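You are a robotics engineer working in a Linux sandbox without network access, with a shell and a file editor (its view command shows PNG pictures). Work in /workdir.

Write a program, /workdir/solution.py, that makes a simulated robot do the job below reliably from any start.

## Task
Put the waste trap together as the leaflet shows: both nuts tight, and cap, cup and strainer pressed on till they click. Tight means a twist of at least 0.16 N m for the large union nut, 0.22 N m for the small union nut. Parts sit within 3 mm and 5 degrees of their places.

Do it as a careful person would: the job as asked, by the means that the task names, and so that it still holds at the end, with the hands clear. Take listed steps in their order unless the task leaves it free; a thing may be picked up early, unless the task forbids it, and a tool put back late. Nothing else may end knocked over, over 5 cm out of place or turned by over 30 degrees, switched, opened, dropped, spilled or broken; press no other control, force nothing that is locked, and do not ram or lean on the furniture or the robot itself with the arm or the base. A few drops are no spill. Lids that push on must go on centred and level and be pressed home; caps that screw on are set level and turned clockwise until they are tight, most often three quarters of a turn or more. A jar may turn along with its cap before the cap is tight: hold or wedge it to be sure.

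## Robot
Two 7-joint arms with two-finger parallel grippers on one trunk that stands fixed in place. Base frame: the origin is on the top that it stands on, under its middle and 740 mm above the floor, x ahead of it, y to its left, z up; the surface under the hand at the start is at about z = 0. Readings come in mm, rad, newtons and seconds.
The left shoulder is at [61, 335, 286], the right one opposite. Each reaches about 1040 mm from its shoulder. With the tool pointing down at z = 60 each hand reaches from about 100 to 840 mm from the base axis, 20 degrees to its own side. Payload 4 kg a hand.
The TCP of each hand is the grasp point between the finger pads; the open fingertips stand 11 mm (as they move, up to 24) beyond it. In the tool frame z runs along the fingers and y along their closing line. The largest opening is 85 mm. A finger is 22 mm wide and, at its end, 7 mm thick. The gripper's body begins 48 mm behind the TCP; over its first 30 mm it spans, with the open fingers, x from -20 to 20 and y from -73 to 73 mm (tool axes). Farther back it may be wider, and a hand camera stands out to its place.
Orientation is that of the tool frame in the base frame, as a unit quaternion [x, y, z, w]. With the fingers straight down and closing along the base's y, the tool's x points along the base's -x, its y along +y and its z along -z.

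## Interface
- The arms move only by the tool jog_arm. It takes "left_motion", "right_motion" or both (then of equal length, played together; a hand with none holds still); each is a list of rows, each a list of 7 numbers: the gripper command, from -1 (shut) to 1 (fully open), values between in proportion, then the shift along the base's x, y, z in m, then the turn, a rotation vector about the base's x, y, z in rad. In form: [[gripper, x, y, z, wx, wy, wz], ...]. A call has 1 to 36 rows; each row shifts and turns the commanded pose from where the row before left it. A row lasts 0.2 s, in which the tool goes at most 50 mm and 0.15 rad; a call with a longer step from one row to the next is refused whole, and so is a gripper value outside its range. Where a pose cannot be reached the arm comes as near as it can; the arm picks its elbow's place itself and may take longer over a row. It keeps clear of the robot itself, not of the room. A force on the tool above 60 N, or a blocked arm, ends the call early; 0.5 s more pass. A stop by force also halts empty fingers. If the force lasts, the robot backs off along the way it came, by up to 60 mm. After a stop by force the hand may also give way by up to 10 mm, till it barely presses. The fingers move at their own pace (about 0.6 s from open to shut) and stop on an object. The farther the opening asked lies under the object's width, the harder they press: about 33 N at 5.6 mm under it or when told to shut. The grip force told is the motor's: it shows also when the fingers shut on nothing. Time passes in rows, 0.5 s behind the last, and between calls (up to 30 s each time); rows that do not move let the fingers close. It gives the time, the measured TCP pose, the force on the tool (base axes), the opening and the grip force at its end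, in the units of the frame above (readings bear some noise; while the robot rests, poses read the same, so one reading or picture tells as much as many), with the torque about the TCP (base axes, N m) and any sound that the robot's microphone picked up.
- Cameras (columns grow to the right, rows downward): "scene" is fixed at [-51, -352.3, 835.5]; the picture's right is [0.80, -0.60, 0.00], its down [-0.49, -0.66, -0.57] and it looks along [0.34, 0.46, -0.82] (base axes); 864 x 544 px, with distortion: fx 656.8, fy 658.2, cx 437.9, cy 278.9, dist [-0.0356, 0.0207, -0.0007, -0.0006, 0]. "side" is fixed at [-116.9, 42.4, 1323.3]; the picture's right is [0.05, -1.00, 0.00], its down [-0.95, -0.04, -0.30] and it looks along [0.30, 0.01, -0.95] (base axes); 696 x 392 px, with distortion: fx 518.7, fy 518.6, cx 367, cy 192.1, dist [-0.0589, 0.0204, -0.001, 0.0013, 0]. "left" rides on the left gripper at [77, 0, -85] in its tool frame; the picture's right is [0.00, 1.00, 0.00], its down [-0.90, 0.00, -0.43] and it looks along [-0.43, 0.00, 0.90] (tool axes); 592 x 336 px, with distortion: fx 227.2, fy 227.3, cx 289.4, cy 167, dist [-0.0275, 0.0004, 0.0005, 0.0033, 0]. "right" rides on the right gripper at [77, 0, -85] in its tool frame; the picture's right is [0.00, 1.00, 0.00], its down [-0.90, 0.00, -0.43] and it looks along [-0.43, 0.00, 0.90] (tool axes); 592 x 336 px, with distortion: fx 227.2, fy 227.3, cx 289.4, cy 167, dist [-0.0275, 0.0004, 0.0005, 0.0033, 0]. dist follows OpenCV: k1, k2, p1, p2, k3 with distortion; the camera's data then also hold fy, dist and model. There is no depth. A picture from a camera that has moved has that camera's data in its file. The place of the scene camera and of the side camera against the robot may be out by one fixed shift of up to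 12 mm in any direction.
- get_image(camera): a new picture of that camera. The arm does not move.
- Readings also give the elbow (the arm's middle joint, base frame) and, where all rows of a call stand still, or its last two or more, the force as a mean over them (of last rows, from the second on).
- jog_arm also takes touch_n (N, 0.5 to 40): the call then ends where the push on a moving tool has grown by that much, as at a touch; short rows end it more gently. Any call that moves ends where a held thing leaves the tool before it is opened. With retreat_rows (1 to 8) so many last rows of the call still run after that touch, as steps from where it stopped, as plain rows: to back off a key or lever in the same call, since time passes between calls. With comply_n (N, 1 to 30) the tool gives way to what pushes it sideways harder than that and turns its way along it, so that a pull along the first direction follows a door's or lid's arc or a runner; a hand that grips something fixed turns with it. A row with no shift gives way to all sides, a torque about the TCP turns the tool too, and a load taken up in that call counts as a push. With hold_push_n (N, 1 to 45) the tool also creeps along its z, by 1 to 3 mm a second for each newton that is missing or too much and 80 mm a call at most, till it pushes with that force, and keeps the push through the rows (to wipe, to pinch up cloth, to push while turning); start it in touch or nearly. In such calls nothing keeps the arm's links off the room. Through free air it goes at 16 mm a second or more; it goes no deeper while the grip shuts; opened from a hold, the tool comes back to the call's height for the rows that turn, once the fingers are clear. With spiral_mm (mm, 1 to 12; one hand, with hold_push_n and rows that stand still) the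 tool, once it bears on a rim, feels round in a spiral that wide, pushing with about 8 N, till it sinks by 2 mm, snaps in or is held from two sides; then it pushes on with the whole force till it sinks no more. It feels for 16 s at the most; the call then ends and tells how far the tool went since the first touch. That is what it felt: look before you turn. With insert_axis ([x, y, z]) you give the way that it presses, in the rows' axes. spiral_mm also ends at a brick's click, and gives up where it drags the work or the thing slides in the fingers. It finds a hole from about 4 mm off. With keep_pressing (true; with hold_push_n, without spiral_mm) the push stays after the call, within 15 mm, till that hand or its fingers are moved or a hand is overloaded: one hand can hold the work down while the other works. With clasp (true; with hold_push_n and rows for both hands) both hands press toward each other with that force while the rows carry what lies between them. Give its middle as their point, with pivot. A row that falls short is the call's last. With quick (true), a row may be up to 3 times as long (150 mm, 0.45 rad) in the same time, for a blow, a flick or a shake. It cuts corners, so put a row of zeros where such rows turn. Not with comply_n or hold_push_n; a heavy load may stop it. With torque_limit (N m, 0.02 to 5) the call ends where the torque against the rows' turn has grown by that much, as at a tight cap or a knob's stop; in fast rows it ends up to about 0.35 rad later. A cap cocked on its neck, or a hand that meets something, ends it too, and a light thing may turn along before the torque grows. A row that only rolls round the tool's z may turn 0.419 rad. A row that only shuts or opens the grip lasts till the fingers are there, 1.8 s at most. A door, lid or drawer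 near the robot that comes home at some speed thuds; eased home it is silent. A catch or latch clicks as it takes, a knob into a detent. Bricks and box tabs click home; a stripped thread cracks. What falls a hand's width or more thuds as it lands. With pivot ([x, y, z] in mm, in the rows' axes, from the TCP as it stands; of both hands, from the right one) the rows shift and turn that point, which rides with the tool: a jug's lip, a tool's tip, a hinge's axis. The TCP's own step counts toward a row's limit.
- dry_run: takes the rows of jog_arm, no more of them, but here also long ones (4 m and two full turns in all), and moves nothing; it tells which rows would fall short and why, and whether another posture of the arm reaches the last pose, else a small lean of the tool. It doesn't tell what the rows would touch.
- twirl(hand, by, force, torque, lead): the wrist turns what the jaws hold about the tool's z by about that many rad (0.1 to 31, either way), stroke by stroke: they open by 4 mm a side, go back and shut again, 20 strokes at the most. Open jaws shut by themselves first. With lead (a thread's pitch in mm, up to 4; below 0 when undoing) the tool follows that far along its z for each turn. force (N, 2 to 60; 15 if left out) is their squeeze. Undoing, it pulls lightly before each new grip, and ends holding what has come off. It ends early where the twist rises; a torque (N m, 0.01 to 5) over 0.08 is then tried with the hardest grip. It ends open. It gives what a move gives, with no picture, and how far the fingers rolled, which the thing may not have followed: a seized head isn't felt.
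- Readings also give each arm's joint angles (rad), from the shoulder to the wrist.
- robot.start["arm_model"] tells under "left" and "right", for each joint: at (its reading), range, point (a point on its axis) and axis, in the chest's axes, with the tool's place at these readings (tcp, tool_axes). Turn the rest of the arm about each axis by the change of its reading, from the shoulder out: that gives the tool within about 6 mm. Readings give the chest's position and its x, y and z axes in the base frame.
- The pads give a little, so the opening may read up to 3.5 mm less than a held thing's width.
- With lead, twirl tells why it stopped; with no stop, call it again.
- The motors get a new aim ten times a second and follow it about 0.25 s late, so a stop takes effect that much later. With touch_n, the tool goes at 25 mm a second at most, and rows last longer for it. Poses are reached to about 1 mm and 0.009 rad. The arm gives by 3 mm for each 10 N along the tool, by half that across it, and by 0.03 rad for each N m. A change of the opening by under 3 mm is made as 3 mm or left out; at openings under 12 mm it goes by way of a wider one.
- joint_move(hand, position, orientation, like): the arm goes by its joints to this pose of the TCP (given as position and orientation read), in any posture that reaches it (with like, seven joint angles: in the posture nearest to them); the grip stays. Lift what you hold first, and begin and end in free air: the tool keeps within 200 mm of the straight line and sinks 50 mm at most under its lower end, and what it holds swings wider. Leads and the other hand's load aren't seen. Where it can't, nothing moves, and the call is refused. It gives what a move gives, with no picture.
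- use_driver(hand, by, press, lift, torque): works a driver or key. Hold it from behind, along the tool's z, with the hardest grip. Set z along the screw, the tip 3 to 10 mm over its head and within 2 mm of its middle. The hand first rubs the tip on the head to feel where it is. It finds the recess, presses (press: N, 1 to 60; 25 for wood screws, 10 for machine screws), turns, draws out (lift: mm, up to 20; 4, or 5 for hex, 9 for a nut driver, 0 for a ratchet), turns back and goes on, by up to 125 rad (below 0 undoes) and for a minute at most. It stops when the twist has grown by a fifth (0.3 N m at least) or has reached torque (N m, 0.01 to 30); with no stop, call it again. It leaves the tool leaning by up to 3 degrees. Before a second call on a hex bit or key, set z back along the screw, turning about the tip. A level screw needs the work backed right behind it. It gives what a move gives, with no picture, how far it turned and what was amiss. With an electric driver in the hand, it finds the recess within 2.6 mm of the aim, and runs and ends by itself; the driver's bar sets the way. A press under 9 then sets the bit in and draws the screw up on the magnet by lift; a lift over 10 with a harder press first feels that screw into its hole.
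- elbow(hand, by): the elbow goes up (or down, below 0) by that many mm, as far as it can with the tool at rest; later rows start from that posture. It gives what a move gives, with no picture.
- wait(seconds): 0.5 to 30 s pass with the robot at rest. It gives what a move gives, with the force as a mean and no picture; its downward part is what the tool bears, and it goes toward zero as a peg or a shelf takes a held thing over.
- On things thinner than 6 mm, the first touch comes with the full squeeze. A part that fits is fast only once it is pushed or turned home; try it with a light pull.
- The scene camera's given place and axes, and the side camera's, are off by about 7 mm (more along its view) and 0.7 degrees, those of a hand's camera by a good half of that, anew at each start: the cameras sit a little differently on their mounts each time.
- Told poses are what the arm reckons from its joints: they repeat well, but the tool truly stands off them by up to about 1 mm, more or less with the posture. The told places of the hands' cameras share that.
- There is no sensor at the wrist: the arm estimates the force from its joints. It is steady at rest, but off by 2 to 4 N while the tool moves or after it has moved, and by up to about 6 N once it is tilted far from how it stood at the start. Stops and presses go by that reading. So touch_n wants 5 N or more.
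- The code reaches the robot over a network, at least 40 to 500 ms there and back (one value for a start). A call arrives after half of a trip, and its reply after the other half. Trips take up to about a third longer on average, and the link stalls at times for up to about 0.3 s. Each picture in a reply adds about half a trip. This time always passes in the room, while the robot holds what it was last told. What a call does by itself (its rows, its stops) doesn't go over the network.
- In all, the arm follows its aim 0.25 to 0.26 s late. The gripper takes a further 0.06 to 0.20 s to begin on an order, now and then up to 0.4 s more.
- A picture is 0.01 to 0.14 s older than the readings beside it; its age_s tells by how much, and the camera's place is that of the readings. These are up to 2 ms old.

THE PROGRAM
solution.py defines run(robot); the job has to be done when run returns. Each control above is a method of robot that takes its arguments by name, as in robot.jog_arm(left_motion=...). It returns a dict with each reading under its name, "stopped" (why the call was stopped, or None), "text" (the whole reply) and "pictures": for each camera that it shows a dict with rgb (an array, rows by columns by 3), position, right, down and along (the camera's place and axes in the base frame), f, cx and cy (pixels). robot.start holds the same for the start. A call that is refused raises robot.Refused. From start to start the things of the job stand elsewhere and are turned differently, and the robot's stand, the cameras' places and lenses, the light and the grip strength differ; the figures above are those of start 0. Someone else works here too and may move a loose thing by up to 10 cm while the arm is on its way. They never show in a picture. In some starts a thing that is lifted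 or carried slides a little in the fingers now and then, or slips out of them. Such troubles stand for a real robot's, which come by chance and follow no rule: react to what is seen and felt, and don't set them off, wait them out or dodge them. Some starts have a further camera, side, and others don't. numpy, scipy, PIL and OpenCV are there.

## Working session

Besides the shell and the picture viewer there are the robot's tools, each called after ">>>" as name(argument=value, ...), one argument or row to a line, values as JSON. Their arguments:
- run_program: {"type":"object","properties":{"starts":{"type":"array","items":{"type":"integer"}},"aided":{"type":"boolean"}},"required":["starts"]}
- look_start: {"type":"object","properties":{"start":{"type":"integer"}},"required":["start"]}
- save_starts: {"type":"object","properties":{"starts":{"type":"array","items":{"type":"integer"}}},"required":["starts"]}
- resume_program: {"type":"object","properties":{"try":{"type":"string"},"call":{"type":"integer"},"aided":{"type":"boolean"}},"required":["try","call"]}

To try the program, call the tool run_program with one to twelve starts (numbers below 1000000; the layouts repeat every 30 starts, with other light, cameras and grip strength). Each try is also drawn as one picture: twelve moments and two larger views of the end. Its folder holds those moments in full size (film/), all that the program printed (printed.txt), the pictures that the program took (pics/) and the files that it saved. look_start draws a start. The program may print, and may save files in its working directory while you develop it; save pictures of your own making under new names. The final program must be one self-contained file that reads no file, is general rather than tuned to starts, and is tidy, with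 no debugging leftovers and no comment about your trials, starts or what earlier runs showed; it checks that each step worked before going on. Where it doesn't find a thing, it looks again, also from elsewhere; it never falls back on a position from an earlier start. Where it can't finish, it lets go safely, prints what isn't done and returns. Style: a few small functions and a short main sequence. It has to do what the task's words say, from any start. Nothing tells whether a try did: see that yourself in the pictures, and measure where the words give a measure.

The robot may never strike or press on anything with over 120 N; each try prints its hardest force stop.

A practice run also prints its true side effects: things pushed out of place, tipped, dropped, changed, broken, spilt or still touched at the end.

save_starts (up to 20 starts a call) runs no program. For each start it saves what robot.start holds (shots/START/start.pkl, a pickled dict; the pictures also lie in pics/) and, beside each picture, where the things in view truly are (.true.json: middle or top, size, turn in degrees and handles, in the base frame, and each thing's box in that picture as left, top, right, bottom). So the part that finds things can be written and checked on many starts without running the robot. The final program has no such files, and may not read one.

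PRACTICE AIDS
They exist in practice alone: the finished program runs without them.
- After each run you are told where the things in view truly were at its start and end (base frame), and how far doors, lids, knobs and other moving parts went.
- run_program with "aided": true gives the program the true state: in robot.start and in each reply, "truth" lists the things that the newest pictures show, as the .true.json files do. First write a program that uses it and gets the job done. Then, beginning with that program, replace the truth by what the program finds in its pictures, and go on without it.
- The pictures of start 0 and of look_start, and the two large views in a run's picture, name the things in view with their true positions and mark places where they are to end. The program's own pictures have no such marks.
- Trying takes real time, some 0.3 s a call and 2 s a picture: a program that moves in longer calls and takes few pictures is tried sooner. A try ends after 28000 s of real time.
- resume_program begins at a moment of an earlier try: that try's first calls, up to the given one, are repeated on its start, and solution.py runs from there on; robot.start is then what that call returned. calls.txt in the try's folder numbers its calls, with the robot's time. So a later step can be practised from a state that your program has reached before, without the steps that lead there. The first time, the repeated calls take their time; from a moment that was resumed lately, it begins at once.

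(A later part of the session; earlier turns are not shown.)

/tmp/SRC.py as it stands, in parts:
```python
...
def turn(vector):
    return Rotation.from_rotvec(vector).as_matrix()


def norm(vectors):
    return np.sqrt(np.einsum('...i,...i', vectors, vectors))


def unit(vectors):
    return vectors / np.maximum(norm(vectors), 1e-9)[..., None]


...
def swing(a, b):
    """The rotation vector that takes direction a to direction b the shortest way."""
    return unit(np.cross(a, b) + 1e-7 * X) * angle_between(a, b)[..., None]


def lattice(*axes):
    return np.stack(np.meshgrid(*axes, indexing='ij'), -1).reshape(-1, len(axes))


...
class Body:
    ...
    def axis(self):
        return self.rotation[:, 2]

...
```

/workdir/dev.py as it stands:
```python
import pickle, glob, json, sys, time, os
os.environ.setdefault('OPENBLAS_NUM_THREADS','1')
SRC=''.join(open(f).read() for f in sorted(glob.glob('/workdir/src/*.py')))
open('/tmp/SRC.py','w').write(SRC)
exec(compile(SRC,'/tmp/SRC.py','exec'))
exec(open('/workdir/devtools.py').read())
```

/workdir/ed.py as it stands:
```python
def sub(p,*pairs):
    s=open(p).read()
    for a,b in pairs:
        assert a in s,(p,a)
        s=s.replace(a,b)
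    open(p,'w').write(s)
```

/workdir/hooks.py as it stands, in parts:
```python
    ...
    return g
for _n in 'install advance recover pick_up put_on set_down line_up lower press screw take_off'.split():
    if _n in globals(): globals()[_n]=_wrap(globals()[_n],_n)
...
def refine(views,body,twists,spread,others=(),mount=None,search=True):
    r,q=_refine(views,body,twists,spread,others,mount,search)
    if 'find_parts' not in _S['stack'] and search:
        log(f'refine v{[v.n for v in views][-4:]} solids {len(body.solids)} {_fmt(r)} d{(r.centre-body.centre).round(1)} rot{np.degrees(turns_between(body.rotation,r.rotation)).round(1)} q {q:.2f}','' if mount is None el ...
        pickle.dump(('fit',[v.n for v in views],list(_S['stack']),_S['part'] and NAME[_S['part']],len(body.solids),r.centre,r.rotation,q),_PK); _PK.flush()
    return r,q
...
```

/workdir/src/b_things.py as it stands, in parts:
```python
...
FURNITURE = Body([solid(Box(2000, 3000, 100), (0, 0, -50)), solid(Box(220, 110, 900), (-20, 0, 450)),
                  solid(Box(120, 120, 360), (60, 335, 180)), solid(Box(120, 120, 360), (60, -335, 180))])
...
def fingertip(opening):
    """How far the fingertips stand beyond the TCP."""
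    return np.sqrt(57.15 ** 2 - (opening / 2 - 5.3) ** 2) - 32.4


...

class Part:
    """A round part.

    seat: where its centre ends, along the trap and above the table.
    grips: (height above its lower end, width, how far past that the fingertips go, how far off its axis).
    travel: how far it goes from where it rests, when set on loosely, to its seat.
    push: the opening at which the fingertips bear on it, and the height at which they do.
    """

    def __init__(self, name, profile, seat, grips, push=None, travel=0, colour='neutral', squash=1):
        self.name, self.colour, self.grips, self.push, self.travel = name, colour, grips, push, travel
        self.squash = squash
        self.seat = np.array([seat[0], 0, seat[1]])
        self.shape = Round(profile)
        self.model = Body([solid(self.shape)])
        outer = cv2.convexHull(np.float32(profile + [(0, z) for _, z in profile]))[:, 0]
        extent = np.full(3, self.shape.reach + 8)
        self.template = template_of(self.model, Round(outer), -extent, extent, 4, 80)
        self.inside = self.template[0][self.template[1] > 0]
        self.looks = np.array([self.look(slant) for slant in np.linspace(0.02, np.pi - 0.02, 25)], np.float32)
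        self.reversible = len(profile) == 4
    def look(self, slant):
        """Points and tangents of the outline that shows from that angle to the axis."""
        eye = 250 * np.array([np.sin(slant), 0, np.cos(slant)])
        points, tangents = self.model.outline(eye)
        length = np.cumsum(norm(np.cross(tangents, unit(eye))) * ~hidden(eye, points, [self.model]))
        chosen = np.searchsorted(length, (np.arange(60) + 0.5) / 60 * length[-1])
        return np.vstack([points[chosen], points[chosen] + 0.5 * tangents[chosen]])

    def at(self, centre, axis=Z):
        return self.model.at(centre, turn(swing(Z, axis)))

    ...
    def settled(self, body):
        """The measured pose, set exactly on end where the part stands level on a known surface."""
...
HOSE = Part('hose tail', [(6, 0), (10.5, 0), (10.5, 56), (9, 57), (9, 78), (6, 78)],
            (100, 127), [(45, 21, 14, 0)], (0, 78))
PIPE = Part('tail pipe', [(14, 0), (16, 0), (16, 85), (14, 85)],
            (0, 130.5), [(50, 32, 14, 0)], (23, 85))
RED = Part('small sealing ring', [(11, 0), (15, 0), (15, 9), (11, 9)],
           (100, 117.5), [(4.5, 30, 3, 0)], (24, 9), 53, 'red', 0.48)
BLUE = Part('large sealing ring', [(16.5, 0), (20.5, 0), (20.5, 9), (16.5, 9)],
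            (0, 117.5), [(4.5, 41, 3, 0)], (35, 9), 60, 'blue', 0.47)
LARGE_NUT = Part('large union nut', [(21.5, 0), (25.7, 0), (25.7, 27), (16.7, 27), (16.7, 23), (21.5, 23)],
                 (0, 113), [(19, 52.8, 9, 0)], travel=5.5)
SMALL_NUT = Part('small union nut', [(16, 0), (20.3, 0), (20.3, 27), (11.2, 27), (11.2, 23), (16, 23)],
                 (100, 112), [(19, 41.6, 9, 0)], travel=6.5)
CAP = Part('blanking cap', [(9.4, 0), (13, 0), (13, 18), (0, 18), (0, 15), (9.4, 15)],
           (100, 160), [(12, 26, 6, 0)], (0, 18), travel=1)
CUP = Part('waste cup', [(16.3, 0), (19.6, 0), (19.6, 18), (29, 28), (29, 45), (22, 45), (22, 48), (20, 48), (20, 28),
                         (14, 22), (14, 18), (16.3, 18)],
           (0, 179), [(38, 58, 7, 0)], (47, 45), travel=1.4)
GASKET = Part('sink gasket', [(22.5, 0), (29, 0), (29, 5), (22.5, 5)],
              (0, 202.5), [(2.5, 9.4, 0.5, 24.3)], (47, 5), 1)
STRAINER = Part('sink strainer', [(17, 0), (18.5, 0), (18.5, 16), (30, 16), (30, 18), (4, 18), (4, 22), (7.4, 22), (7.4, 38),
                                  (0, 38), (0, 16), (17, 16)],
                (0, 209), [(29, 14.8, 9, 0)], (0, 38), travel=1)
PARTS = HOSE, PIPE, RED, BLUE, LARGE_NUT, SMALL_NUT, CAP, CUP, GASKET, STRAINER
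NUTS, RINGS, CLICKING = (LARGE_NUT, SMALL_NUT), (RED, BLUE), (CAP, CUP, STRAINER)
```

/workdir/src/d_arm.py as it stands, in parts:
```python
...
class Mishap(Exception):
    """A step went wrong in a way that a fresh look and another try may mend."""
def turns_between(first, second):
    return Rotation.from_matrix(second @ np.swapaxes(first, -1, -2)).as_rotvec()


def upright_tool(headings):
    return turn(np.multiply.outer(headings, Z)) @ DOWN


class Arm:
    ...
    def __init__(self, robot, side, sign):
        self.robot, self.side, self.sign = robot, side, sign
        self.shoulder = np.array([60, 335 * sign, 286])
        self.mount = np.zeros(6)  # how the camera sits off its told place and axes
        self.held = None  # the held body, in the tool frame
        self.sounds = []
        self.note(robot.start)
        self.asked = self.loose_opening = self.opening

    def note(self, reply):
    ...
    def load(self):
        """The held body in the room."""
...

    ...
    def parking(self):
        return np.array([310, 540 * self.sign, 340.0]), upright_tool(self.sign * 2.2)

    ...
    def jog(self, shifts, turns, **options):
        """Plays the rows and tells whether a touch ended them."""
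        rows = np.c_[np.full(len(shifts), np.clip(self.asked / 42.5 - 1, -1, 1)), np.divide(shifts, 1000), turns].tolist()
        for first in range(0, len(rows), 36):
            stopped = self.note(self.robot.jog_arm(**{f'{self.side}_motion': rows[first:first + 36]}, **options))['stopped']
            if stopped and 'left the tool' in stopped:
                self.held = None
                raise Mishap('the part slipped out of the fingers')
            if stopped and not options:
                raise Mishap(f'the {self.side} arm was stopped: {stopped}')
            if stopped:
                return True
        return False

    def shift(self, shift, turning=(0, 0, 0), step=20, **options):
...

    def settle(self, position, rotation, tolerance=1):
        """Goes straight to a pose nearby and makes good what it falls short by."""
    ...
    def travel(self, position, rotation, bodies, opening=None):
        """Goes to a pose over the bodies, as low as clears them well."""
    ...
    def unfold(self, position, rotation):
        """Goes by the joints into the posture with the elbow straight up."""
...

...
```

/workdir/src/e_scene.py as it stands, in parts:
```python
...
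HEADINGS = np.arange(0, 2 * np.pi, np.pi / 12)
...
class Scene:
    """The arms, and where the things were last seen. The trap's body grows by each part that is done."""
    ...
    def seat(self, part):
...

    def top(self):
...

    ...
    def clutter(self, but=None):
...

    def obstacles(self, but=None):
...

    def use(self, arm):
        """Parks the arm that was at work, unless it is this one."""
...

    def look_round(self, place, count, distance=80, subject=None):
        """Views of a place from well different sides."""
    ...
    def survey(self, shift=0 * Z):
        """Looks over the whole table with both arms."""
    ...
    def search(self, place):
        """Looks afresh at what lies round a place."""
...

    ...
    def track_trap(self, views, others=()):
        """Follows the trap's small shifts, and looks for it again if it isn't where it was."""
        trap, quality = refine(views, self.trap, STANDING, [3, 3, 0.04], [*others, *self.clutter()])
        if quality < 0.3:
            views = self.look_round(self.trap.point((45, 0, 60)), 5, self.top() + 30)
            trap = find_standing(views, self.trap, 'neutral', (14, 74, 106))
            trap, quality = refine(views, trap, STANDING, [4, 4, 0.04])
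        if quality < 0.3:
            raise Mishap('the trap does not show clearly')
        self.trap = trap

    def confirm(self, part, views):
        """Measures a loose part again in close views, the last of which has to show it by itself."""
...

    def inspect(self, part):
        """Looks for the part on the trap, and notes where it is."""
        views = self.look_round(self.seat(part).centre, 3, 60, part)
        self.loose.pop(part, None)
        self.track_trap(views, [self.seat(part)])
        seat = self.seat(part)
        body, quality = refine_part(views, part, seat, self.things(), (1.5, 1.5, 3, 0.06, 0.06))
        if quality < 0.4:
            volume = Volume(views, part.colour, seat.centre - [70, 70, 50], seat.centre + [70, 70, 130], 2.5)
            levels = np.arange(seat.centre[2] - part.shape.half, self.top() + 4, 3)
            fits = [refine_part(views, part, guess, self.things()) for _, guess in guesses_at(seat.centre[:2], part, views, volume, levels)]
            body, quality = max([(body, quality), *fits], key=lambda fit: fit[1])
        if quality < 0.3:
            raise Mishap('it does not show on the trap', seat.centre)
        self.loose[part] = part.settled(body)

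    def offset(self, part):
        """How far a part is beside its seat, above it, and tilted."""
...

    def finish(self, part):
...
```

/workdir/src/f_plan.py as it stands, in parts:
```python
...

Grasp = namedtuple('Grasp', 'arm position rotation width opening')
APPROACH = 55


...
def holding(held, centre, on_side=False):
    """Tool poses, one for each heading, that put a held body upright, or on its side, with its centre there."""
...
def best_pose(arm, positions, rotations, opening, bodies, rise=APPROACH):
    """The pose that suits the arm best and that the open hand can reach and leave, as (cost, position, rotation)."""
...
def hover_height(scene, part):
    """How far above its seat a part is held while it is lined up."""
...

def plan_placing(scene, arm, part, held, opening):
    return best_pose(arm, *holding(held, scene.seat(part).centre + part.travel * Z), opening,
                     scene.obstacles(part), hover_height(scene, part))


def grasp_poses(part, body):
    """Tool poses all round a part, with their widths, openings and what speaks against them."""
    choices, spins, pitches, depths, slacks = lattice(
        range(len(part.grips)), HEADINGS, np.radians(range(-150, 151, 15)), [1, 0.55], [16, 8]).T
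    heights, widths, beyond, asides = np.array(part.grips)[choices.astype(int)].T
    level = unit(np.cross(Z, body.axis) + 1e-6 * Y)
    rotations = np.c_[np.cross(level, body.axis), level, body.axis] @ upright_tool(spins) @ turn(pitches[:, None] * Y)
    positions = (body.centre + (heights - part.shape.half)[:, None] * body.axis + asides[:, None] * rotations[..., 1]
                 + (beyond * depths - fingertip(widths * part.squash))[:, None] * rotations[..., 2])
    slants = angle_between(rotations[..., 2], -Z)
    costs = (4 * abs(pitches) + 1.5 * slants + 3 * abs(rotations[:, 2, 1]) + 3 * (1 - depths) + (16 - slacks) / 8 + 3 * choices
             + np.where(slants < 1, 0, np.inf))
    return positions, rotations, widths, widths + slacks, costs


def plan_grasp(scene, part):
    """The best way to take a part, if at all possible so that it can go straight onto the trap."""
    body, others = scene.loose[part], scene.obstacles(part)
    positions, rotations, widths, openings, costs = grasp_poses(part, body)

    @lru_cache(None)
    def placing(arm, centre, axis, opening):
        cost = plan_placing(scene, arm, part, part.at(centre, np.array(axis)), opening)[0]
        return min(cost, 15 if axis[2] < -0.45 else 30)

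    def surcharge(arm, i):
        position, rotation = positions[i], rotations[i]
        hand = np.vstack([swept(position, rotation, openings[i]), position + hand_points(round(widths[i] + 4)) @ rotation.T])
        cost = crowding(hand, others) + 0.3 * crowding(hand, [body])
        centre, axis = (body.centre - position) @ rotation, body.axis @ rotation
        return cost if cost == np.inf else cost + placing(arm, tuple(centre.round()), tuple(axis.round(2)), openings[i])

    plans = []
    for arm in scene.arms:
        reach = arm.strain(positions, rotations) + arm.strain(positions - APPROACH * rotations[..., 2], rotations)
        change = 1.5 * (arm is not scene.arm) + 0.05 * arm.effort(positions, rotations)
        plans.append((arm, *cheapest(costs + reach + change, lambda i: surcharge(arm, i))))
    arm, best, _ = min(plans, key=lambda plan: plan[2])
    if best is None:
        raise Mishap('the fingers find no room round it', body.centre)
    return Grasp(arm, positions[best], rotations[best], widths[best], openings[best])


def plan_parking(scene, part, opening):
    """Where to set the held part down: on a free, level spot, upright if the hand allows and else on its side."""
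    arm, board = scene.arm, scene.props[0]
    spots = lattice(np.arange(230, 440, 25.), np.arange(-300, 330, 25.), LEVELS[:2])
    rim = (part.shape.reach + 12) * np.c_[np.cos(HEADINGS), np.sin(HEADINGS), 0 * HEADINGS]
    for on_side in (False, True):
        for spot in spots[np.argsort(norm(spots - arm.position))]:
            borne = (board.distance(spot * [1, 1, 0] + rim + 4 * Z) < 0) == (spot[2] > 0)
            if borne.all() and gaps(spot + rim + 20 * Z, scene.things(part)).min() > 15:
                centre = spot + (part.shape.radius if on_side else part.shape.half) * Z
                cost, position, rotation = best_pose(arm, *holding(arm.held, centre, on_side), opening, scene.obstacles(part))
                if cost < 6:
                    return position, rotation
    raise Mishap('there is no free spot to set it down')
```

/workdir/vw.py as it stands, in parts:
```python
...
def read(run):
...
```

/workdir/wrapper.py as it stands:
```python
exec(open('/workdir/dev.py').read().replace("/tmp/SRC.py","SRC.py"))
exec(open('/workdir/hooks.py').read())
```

View /workdir/v/a.png

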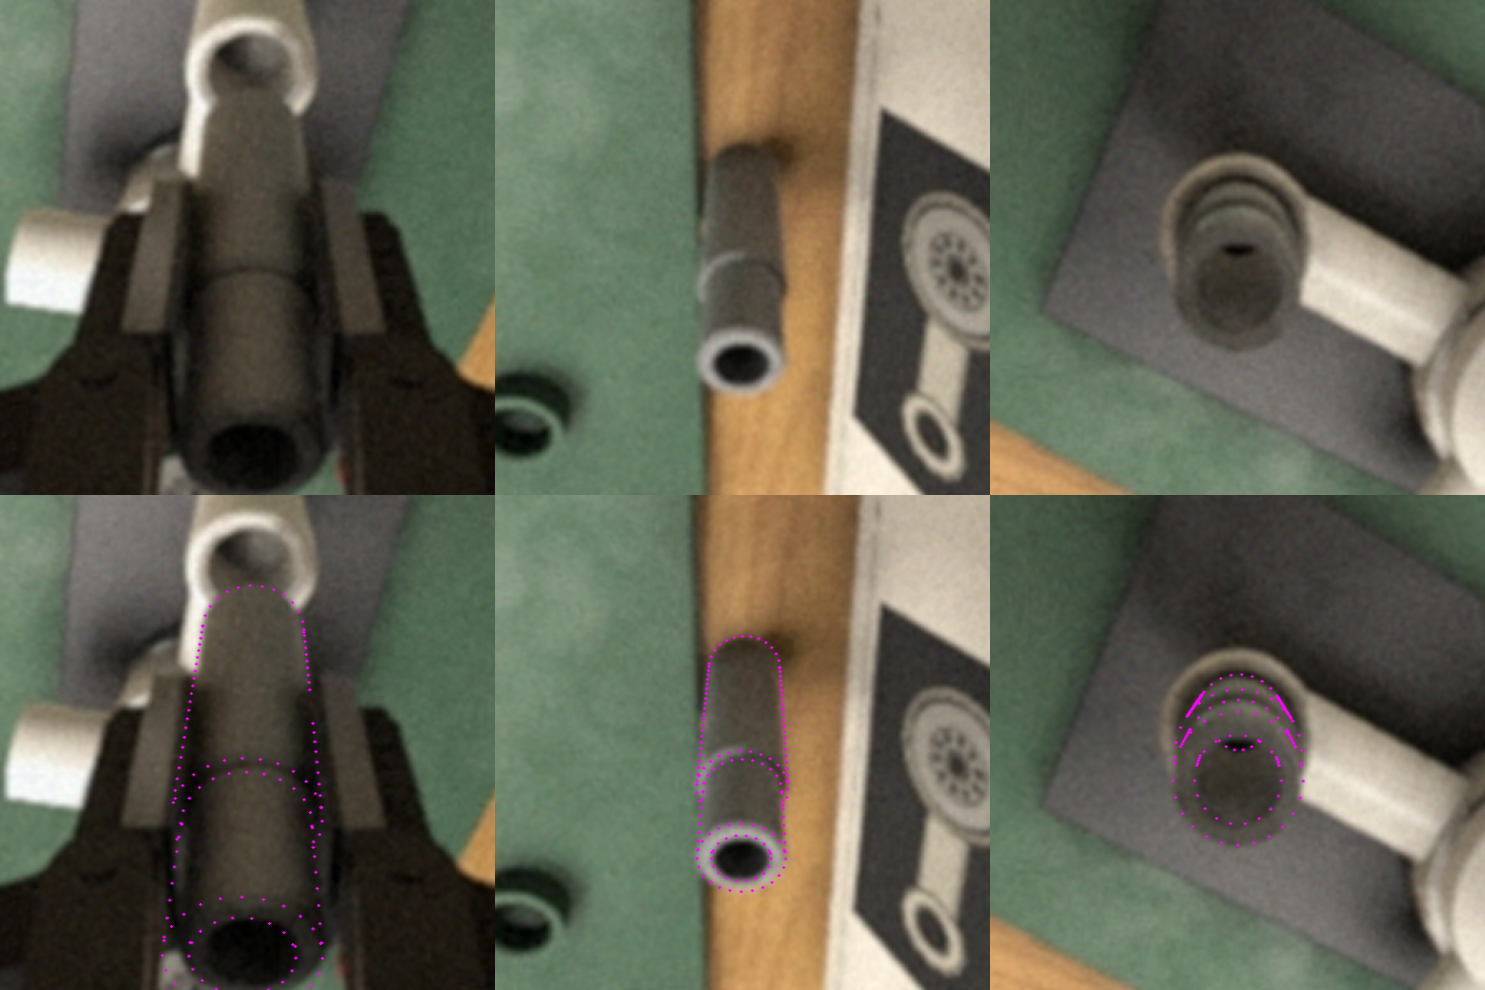

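```bash
cd /workdir; cat > /tmp/e.py <<'E'
import sys; sys.path.insert(0,'/workdir')
from ed import sub
sub('src/b_things.py',
('''class Part:
    """A round part.

    seat: where its centre ends, along the trap and above the table.
    grips: (height above its lower end, width, how far past that the fingertips go, how far off its axis).
    travel: how far it goes from where it rests, when set on loosely, to its seat.
    push: the opening at which the fingertips bear on it, and the height at which they do.
    """

    def __init__(self, name, profile, seat, grips, push=None, travel=0, colour='neutral', squash=1):
        self.name, self.colour, self.grips, self.push, self.travel = name, colour, grips, push, travel
        self.squash = squash
''','''Grip = namedtuple('Grip', 'height width beyond aside pitches')


def across(height, width, beyond):
    """A grip across the part at a height above its lower end, with the fingertips that far beyond."""
    return Grip(height, width, beyond, (0, 0, 0), np.radians(range(-150, 151, 15)))


def by_wall(height, width, radius, corner=False):
    """A grip on a ring's wall, which leaves it round. Of a small ring's bore, only a finger's corner takes up room."""
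    return Grip(height, width, 0, (11 * corner, radius, 0), [np.pi / 4 * corner])


class Part:
    """A round part.

    seat: where its centre ends, along the trap and above the table.
    push: the opening at which the fingertips bear on it, and the height at which they do.
    travel: how far it goes from where it is set on to its seat.
    """

    def __init__(self, name, profile, seat, grip, push=None, travel=0, colour='neutral'):
        self.name, self.colour, self.grip, self.push, self.travel = name, colour, grip, push, travel
'''),
("[(45, 21, 14, 0)]","across(45, 21, 14)"),("[(50, 32, 14, 0)]","across(50, 32, 14)"),
("[(4.5, 30, 3, 0)], (24, 9), 53, 'red', 0.48)","by_wall(4, 5, 12.5, corner=True), (24, 9), 53, 'red')"),
("[(4.5, 41, 3, 0)], (35, 9), 60, 'blue', 0.47)","by_wall(4, 8.2, 16.4), (35, 9), 60, 'blue')"),
("[(19, 52.8, 9, 0)]","across(19, 52.8, 9)"),("[(19, 41.6, 9, 0)]","across(19, 41.6, 9)"),("[(12, 26, 6, 0)]","across(12, 26, 6)"),
("[(38, 58, 7, 0)]","across(38, 58, 7)"),("[(2.5, 9.4, 0.5, 24.3)], (47, 5), 1)","by_wall(2, 9, 24.3), travel=3)"),("[(29, 14.8, 9, 0)]","across(29, 14.8, 9)"),
("(RED, BLUE), (CAP","(RED, BLUE, GASKET), (CAP"))
sub('src/f_plan.py',
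('''    choices, spins, pitches, depths, slacks = lattice(
        range(len(part.grips)), HEADINGS, np.radians(range(-150, 151, 15)), [1, 0.55], [16, 8]).T
    heights, widths, beyond, asides = np.array(part.grips)[choices.astype(int)].T
''','''    grip = part.grip
    spins, pitches, depths, slacks = lattice(HEADINGS, grip.pitches, [1, 0.55] if grip.beyond else [1], [16, 8]).T
'''),
('''    positions = (body.centre + (heights - part.shape.half)[:, None] * body.axis + asides[:, None] * rotations[..., 1]
                 + (beyond * depths - fingertip(widths * part.squash))[:, None] * rotations[..., 2])
''','''    positions = (body.centre + (grip.height - part.shape.half) * body.axis + rotations @ grip.aside
                 + (grip.beyond * depths - fingertip(grip.width))[:, None] * rotations[..., 2])
'''),
(''' + (16 - slacks) / 8 + 3 * choices
             + np.where(slants < 1, 0, np.inf))
    return positions, rotations, widths, widths + slacks, costs''',''' + (16 - slacks) / 8
             + np.where(slants < 1, 0, np.inf))
    return positions, rotations, grip.width + slacks, costs'''),
("with their widths, openings","with their openings"),
("positions, rotations, widths, openings, costs = grasp_poses","positions, rotations, openings, costs = grasp_poses"),
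("round(widths[i] + 4)","round(part.grip.width + 4)"),
("rotations[best], widths[best], openings[best])","rotations[best], openings[best])"),
("'arm position rotation width opening'","'arm position rotation opening'"),
('''    def placing(arm, centre, axis, opening):
        cost = plan_placing(scene, arm, part, part.at(centre, np.array(axis)), opening)[0]''','''    def placing(arm, centre, axis):
        cost = plan_placing(scene, arm, part, part.at(centre, np.array(axis)))[0]'''),
("tuple(axis.round(2)), openings[i])","tuple(axis.round(2)))"),
("def plan_placing(scene, arm, part, held, opening):\n    return best_pose(arm, *holding(held, scene.seat(part).centre + part.travel * Z), opening,","def plan_placing(scene, arm, part, held):\n    return best_pose(arm, *holding(held, scene.seat(part).centre + part.travel * Z), part.grip.width + SLACK,"),
("APPROACH = 55\n","APPROACH = 55  # how far back along the fingers a grasp begins\nSLACK = 10  # how much wider than a part the fingers open to let it go\n"),
("def plan_parking(scene, part, opening):","def plan_parking(scene, part):"),
("best_pose(arm, *holding(arm.held, centre, on_side), opening, scene.obstacles(part))","best_pose(arm, *holding(arm.held, centre, on_side), part.grip.width + SLACK, scene.obstacles(part))"))
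sub('src/d_arm.py',
("self.asked = self.loose_opening = self.opening","self.asked = self.opening"),
('''            if stopped and 'left the tool' in stopped:
                self.held = None
                raise Mishap('the part slipped out of the fingers')
            if stopped and not options:
''','''            if stopped and 'left the tool' in stopped and self.held:
                self.held = None
                raise Mishap('it slipped out of the fingers')
            if stopped and 'left the tool' not in stopped and not options:
'''))
sub('src/e_scene.py',
('''        if quality < 0.3:
            raise Mishap('it does not show on the trap', seat.centre)
        self.loose[part] = part.settled(body)
''','''        if quality > 0.3:
            self.loose[part] = part.settled(body)
'''))
E
python /tmp/e.py
cat > src/g_job.py <<'E'


# ---------------------------------------------------------------- the steps

TRIES = 8


def pick_up(scene, part):
    scene.use(plan_grasp(scene, part).arm)
    views = scene.look_round(scene.loose[part].centre, 2, 70, part)
    scene.confirm(part, views)
    (arm, position, rotation, opening), planned = plan_grasp(scene, part), scene.loose[part]
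    held = planned.at((planned.centre - position) @ rotation, rotation.T @ planned.rotation)
    scene.use(arm)
    arm.travel(position - APPROACH * rotation[:, 2], rotation, scene.obstacles(), opening)
    scene.confirm(part, views + [arm.look()])
    position = position + scene.loose[part].centre - planned.centre
    arm.settle(position - APPROACH * rotation[:, 2], rotation)
    arm.shift(position - arm.position, step=5, touch_n=7)
    if norm(position - arm.position) > 3:
        raise Mishap('the fingers met something on their way', planned.centre)
    arm.grip(0)
    if abs(arm.opening - part.grip.width) > min(4, part.grip.width / 2):
        raise Mishap('the fingers did not close on it', planned.centre)
    del scene.loose[part]
    arm.held = held
    arm.shift(25 * Z, step=10)


def let_go(arm):
    arm.held = None
    arm.grip(max(arm.asked, arm.opening + SLACK * (arm.asked < arm.opening - 2)))
    arm.shift(-30 * arm.rotation[:, 2])


def set_down(scene, part):
    arm = scene.arm
    position, rotation = plan_parking(scene, part)
    arm.travel(position + 30 * Z, rotation, scene.obstacles())
    arm.shift(-45 * Z, step=4, touch_n=5)
    scene.loose[part] = part.at(position + rotation @ arm.held.centre, arm.load().axis)
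    let_go(arm)


def measure_load(arm, part, view):
    """Measures how the part lies in the fingers, which keep it from rolling unless they hold it by its wall."""
    twists = np.kron(np.eye(2), arm.rotation.T)[:5]
    spread = [2, 0.8, 0.3, 0.06, 0.06] if part in RINGS else [2, 0.8, 2, 1e-4, 0.06]
    near, near_quality = refine([view], arm.load(), twists, spread, search=False)
    body, quality = refine([view], arm.load(), twists, spread)
    if max(quality, near_quality) < 0.22:
        raise Mishap('it does not lie in the fingers as it should')
    body = body if quality > near_quality + 0.04 else near
    arm.held = body.at((body.centre - arm.position) @ arm.rotation, arm.rotation.T @ body.rotation)


def line_up(scene, part):
    """Brings the held part upright over its seat, by views that show both."""
    arm = scene.arm
    for _ in range(4):
        view = arm.look()
        measure_load(arm, part, view)
        scene.track_trap([view], [arm.load()])
        tilt = swing(arm.load().axis, Z)
        rotation = turn(tilt * (norm(tilt) > 0.035)) @ arm.rotation
        position = scene.seat(part).centre + hover_height(scene, part) * Z - rotation @ arm.held.centre
        error = norm((position - arm.position)[:2])
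        if error > 15:
            arm.travel(position, rotation, scene.obstacles())
        arm.settle(position, rotation)
        if error < 2.5 and norm(tilt) < 0.1:
            return
    raise Mishap('it does not line up with its seat')


def lower(scene, part):
    """Lowers the held part to where it rests, feeling round for the way where it is held up."""
    arm = scene.arm

    def left():
        return arm.load().centre[2] - part.seat[2] - part.travel

    arm.shift(-(left() + 3) * Z, step=5, touch_n=6)
    if left() > 6:
        arm.jog([0 * Z] * 2, [0 * Z] * 2, hold_push_n=10, spiral_mm=4, insert_axis=[0, 0, -1])
        arm.shift(-(left() + 3) * Z, step=5, touch_n=6)
    if left() > 6:
        raise Mishap('it does not go on')


def hook_on(scene, part):
    """Slips a ring over its tube: the side away from the fingers first, which then guides the rest on."""
    arm = scene.arm
    far, rim = unit(arm.rotation[:, 1] * [-1, -1, 0]), scene.seat(part).centre + part.travel * Z

    def carry(aside, above, tilt, **options):
        rotation = turn(swing(arm.load().axis, Z + tilt * far)) @ arm.rotation
        position = rim + aside * far + above * Z - rotation @ arm.held.centre
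        arm.shift(position - arm.position, turns_between(arm.rotation, rotation), **options)

    carry(3, 8, 0.2)
    carry(3, 0.8, 0.2, step=2)
    carry(-1.5, 0.8, 0.2, step=2)
    carry(-1.5, -7, 0.07, step=2, touch_n=5)


def put_on(scene, part):
    """Takes the held part to the trap, or sets it down for a better grasp. Tells whether it is on the trap."""
    arm = scene.arm
    cost, position, rotation = plan_placing(scene, arm, part, arm.held)
    if cost == np.inf:
        set_down(scene, part)
        return False
    arm.travel(position + (hover_height(scene, part) - part.travel) * Z, rotation, scene.obstacles())
    line_up(scene, part)
    arm.sounds.clear()
    (hook_on if part in RINGS else lower)(scene, part)
    scene.loose[part] = arm.load()
    let_go(arm)
    return True


def reach_down(scene, part, opening, tips):
    """Brings the upright hand down the part's axis until the fingertips touch or are at that height.

    Returns the pose that it came from.
    """
    arm = scene.arm
    goal = np.r_[scene.seat(part).centre[:2], tips + fingertip(opening)]
    rise = max(scene.top(), scene.loose[part].centre[2] + part.shape.reach) + 12 - tips
    cost, position, rotation = best_pose(arm, np.tile(goal, (len(HEADINGS), 1)), upright_tool(HEADINGS), opening,
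                                         [FURNITURE, *scene.clutter(part)], rise)
    if cost == np.inf:
        raise Mishap('the hand cannot get over it')
    arm.travel(position + rise * Z, rotation, scene.obstacles(), opening)
    arm.settle(position + rise * Z, rotation)
    arm.shift(-rise * Z, step=5, touch_n=6)
    return position + rise * Z, rotation


def press(scene, part):
    """Pushes the part home with the fingertips. Tells whether it has clicked, if it is to."""
    arm, (opening, height) = scene.arm, part.push
    above = reach_down(scene, part, opening, part.seat[2] - part.shape.half + height - 1)
    arm.jog([0 * Z] * 10, [0 * Z] * 10, hold_push_n=34 if part in CLICKING else 8)
    arm.settle(*above, tolerance=2)
    return part not in CLICKING or any('snap' in sound or 'click' in sound for sound in arm.sounds)


def screw(scene, part):
    """Turns the nut clockwise. Tells whether it has come tight."""
    arm, grip = scene.arm, part.grip
    bottom = scene.loose[part].centre[2] - part.shape.half
    above, _ = reach_down(scene, part, grip.width + SLACK, bottom + grip.height - grip.beyond + 1)
    tight = any('torque asked' in arm.note(arm.robot.twirl(hand=arm.side, by=15, force=15, torque=0.35, lead=2.5))['text']
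                for _ in range(3))
    arm.shift(above - arm.position)
    return tight


def engaged(scene, part):
    """Whether the part is so far onto its place that pushing or turning takes it home."""
    beside, above, tilt = scene.offset(part)
    return beside < 4 and (above < part.travel - 12 if part in RINGS else above < 9 and tilt < 0.1)


def seated(scene, part):
    beside, above, tilt = scene.offset(part)
    return np.hypot(beside, above) < 2.2 and tilt < 0.07


def advance(scene, part):
    """Takes a part as far toward its seat as it goes in one try."""
    if part not in scene.loose:
        raise Mishap('it is nowhere to be seen')
    fresh = not engaged(scene, part)
    if fresh:
        pick_up(scene, part)
        if not put_on(scene, part):
            return
    fast = screw(scene, part) if part in NUTS else press(scene, part) if part in CLICKING or not fresh else True
    scene.inspect(part)
    if part not in scene.loose:
        raise Mishap('it does not show on the trap', scene.seat(part).centre)
    if fast and seated(scene, part):
        scene.finish(part)


def recover(scene, part, mishap):
    """Frees the hand and looks for the part afresh: on the trap, where things went wrong, and all over the table."""
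    arm = scene.arm
    place = mishap.args[1] if len(mishap.args) > 1 else arm.position
    if arm.held:
        arm.shift(max(0, scene.seat(part).centre[2] + hover_height(scene, part) - arm.load().centre[2]) * Z)
        set_down(scene, part)
        return
    let_go(arm)
    scene.loose.pop(part, None)
    if norm((place - scene.seat(part).centre)[:2]) < 45:
        scene.inspect(part)
    if part not in scene.loose:
        scene.search(place)
    if part not in scene.loose:
        scene.survey(RANDOM.uniform([-40, -40, 0], [0, 80, 60]))


def install(scene, part):
    mishap = None
    for _ in range(TRIES):
        try:
            if mishap:
                recover(scene, part, mishap)
            mishap = None
            advance(scene, part)
        except Mishap as trouble:
            mishap = trouble
            print(f'{part.name}: {mishap.args[0]}')
        if part in scene.done:
            return True
    return False


def run(robot):
    scene = Scene(robot)
    for arm in scene.arms:
        arm.unfold(*arm.parking())
    scene.survey()
    for part in PARTS:
        if not install(scene, part):
            break
    scene.use(None)
    print('not done:', [part.name for part in PARTS if part not in scene.done])
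E
sed -i "s/for _n in 'install advance recover pick_up put_on set_down line_up lower press screw take_off'/for _n in 'install advance recover pick_up put_on set_down line_up lower hook_on press screw take_off'/" hooks.py
python - <<'E'
s=open('/workdir/hooks.py').read()
s=s.replace("if 'find_parts' not in _S['stack'] and search:","if 'find_parts' not in _S['stack'] and 'agreement' not in _S['stack']:")
open('/workdir/hooks.py','w').write(s)
E
cat t4.py; python t4.py 023_start11
```

```text
from dev import *
start=pickle.load(open('shots/0/start.pkl','rb'))
class Fake: pass
rb=Fake(); rb.start=start
for run in sys.argv[1:]:
    views,T,(tr,bo,le)=old_scene(run); t=time.time()
    F=find_parts(views,PARTS,*TABLE,[tr,le],[tr,bo,le]); print(run,time.time()-t)
    sc=Scene(rb); sc.trap=tr; sc.props=[bo,le]; sc.loose=F; sc.arm=sc.arms[0]
    for p in PARTS:
        if p not in F: print(NAME[p],'MISSING'); continue
        t=time.time(); b=F[p]
        g=plan_grasp(sc,p); sc.arm=g.arm
        print(NAME[p],b.centre-T[NAME[p]]['centre'],tiltof(b),T[NAME[p]]['tilt'],'|',g.arm.side,'slant',np.degrees(angle_between(g.rotation[:,2],-Z)).round(),'pitch',np.degrees(angle_between(g.rotation[:,2],-b.axis)).round(),g.opening-g.width,g.arm.postures(g.position[None],g.rotation[None])[0],round(time.time()-t,1))
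        sc.finish(p)
023_start11 27.140031576156616Traceback (most recent call last):
  File "/workdir/t4.py", line 13, in <module>
    print(NAME[p],b.centre-T[NAME[p]]['centre'],tiltof(b),T[NAME[p]]['tilt'],'|',g.arm.side,'slant',np.degrees(angle_between(g.rotation[:,2],-Z)).round(),'pitch',np.degrees(angle_between(g.rotation[:,2],-b.axis)).round(),g.opening-g.width,g.arm.postures(g.position[None],g.rotation[None])[0],round(time.time()-t,1))
                                                                                                                                                                                                                                       ^^^^^^^
AttributeError: 'Grasp' object has no attribute 'width'
```

```bash
cd /workdir; python - <<'E'
from ed import sub
sub('src/g_job.py',("arm.grip(max(arm.asked, arm.opening + SLACK * (arm.asked < arm.opening - 2)))","arm.grip(arm.opening + SLACK * (arm.squeeze > 5))"))
E
sed -i 's/g.opening-g.width/g.opening-p.grip.width/' t4.py; cat t5.py | head -30; python -c "
import json; d=json.load(open('truth0.json')); print(type(d), list(d)[:3]); x=d[list(d)[8]] if isinstance(d,dict) else d[8]; print(json.dumps(x)[:1500])"
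```

```text
from dev import *
ims=[]
def ortho(views,frame,z,box,s=1.6):
    xs=np.arange(box[0],box[1],1/s); ys=np.arange(box[2],box[3],1/s)
    P=frame.point(np.c_[lattice(xs[::-1],ys[::-1]),np.full(len(xs)*len(ys),z)]); A=[]
    for v in views:
        u=v.project(P); c=lookup(v.smooth,u[:,0],u[:,1]); ok=lookup(v.clear_of([tr]),u[:,0],u[:,1],cv2.BORDER_CONSTANT)>0.9
        c[~ok]=np.nan; A.append(c)
    im=np.nan_to_num(np.nanmedian(A,0)).reshape(len(xs),len(ys),3)[:,:,::-1]; im=np.clip(im*1.3,0,255).astype(np.uint8).copy()
    for x in range(-1000,1000,50):
        cv2.putText(im,str(x),(2,int((box[1]-x)*s)),0,.4,(255,255,0)); cv2.putText(im,str(x),(int((box[3]-x)*s),12),0,.4,(255,255,0))
        for y in range(-1000,1000,50): cv2.circle(im,(int((box[3]-y)*s),int((box[1]-x)*s)),1,(255,255,0),-1)
    return im
import warnings; warnings.simplefilter('ignore')
views,T,(tr,bo,le)=scene('023_start17')
if bo.rotation[0,0]<0: bo=bo.moved([0,0,0],np.pi*Z)
a=ortho(views,bo,22,(-140,140,-290,290),2)
for name,shape,g in (('peg',rod(11,16),(58,160,16)),('cup',tube(11,15,14),(58,-160,15)),('ped',rod(27,8),(-40,235,12))):
    b=Body([solid(shape)],bo.point(g)); vs=best_views(views,b.centre,[tr,le],6)
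    r,q=refine(vs,b,np.eye(6)[:3],[8,8,2],[tr,le,bo]); print(name,(r.centre-bo.centre)@bo.rotation,q)
    ims+=[draw(v,[r],centre=r.centre,size=32,z=3) for v in vs[:2]]
b=ortho(views,Body([solid(rod(1,1))]),30,(-100,230,-580,580),1)
cv2.imwrite('v/a.png',np.vstack([a,b,np.pad(np.hstack(ims),((0,0),(0,8),(0,0)))]))
<class 'dict'> ['0', '1', '2']
{"bottle trap": {"name": "bottle trap", "centre": [300.0, 75.0, 61.0], "size": [200.0, 122.0, 105.0], "yaw": 173.0, "tilt": 0, "foot_top_z": [8.0, 113.0], "box": [395, -12, 510, 98]}, "tail pipe": {"name": "tail pipe", "centre": [466.0, 250.0, 51.0], "size": [32.0, 32.0, 85.0], "yaw": 131.0, "tilt": 0, "foot_top_z": [8.0, 93.0], "box": [505, 120, 568, 152]}, "hose tail": {"name": "hose tail", "centre": [454.0, -22.0, 47.0], "size": [21.0, 21.0, 78.0], "yaw": 45.0, "tilt": 0, "foot_top_z": [8.0, 86.0], "box": [369, 117, 398, 140]}, "large sealing ring": {"name": "large sealing ring", "centre": [373.0, 243.0, 13.0], "size": [41.0, 41.0, 9.0], "yaw": -89.0, "tilt": 0, "foot_top_z": [8.0, 17.0], "box": [517, 64, 547, 90]}, "small sealing ring": {"name": "small sealing ring", "centre": [339.0, -52.0, 13.0], "size": [30.0, 30.0, 9.0], "yaw": -146.0, "tilt": 0, "foot_top_z": [8.0, 17.0], "box": [359, 44, 379, 65]}, "sink gasket": {"name": "sink gasket", "centre": [303.0, 321.0, 19.0], "size": [58.0, 58.0, 5.0], "yaw": -89.0, "tilt": 0, "foot_top_z": [16.0, 21.0], "box": [577, 15, 598, 54]}, "large union nut": {"name": "large union nut", "centre": [265.0, 245.0, 22.0], "size": [53.0, 53.0, 27.0], "yaw": -89.0, "tilt": 0, "foot_top_z": [8.0, 35.0], "box": [540, -8, 596, 28]}, "small union nut": {"name": "small union nut", "centre": [367.0, -114.0, 22.0], "size": [42.0, 42.0, 27.0], "yaw": 102.0, "tilt": 0, "foot_top_z": [8.0, 35.0], "box":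 [317, 59, 345, 87]}, "blanking cap": {"name":
```

```bash
cd /workdir; (cat wrapper.py; echo "TRIES=5") > solution.py; python -c "exec(open('dev.py').read())"
```

```text
(no output)
```

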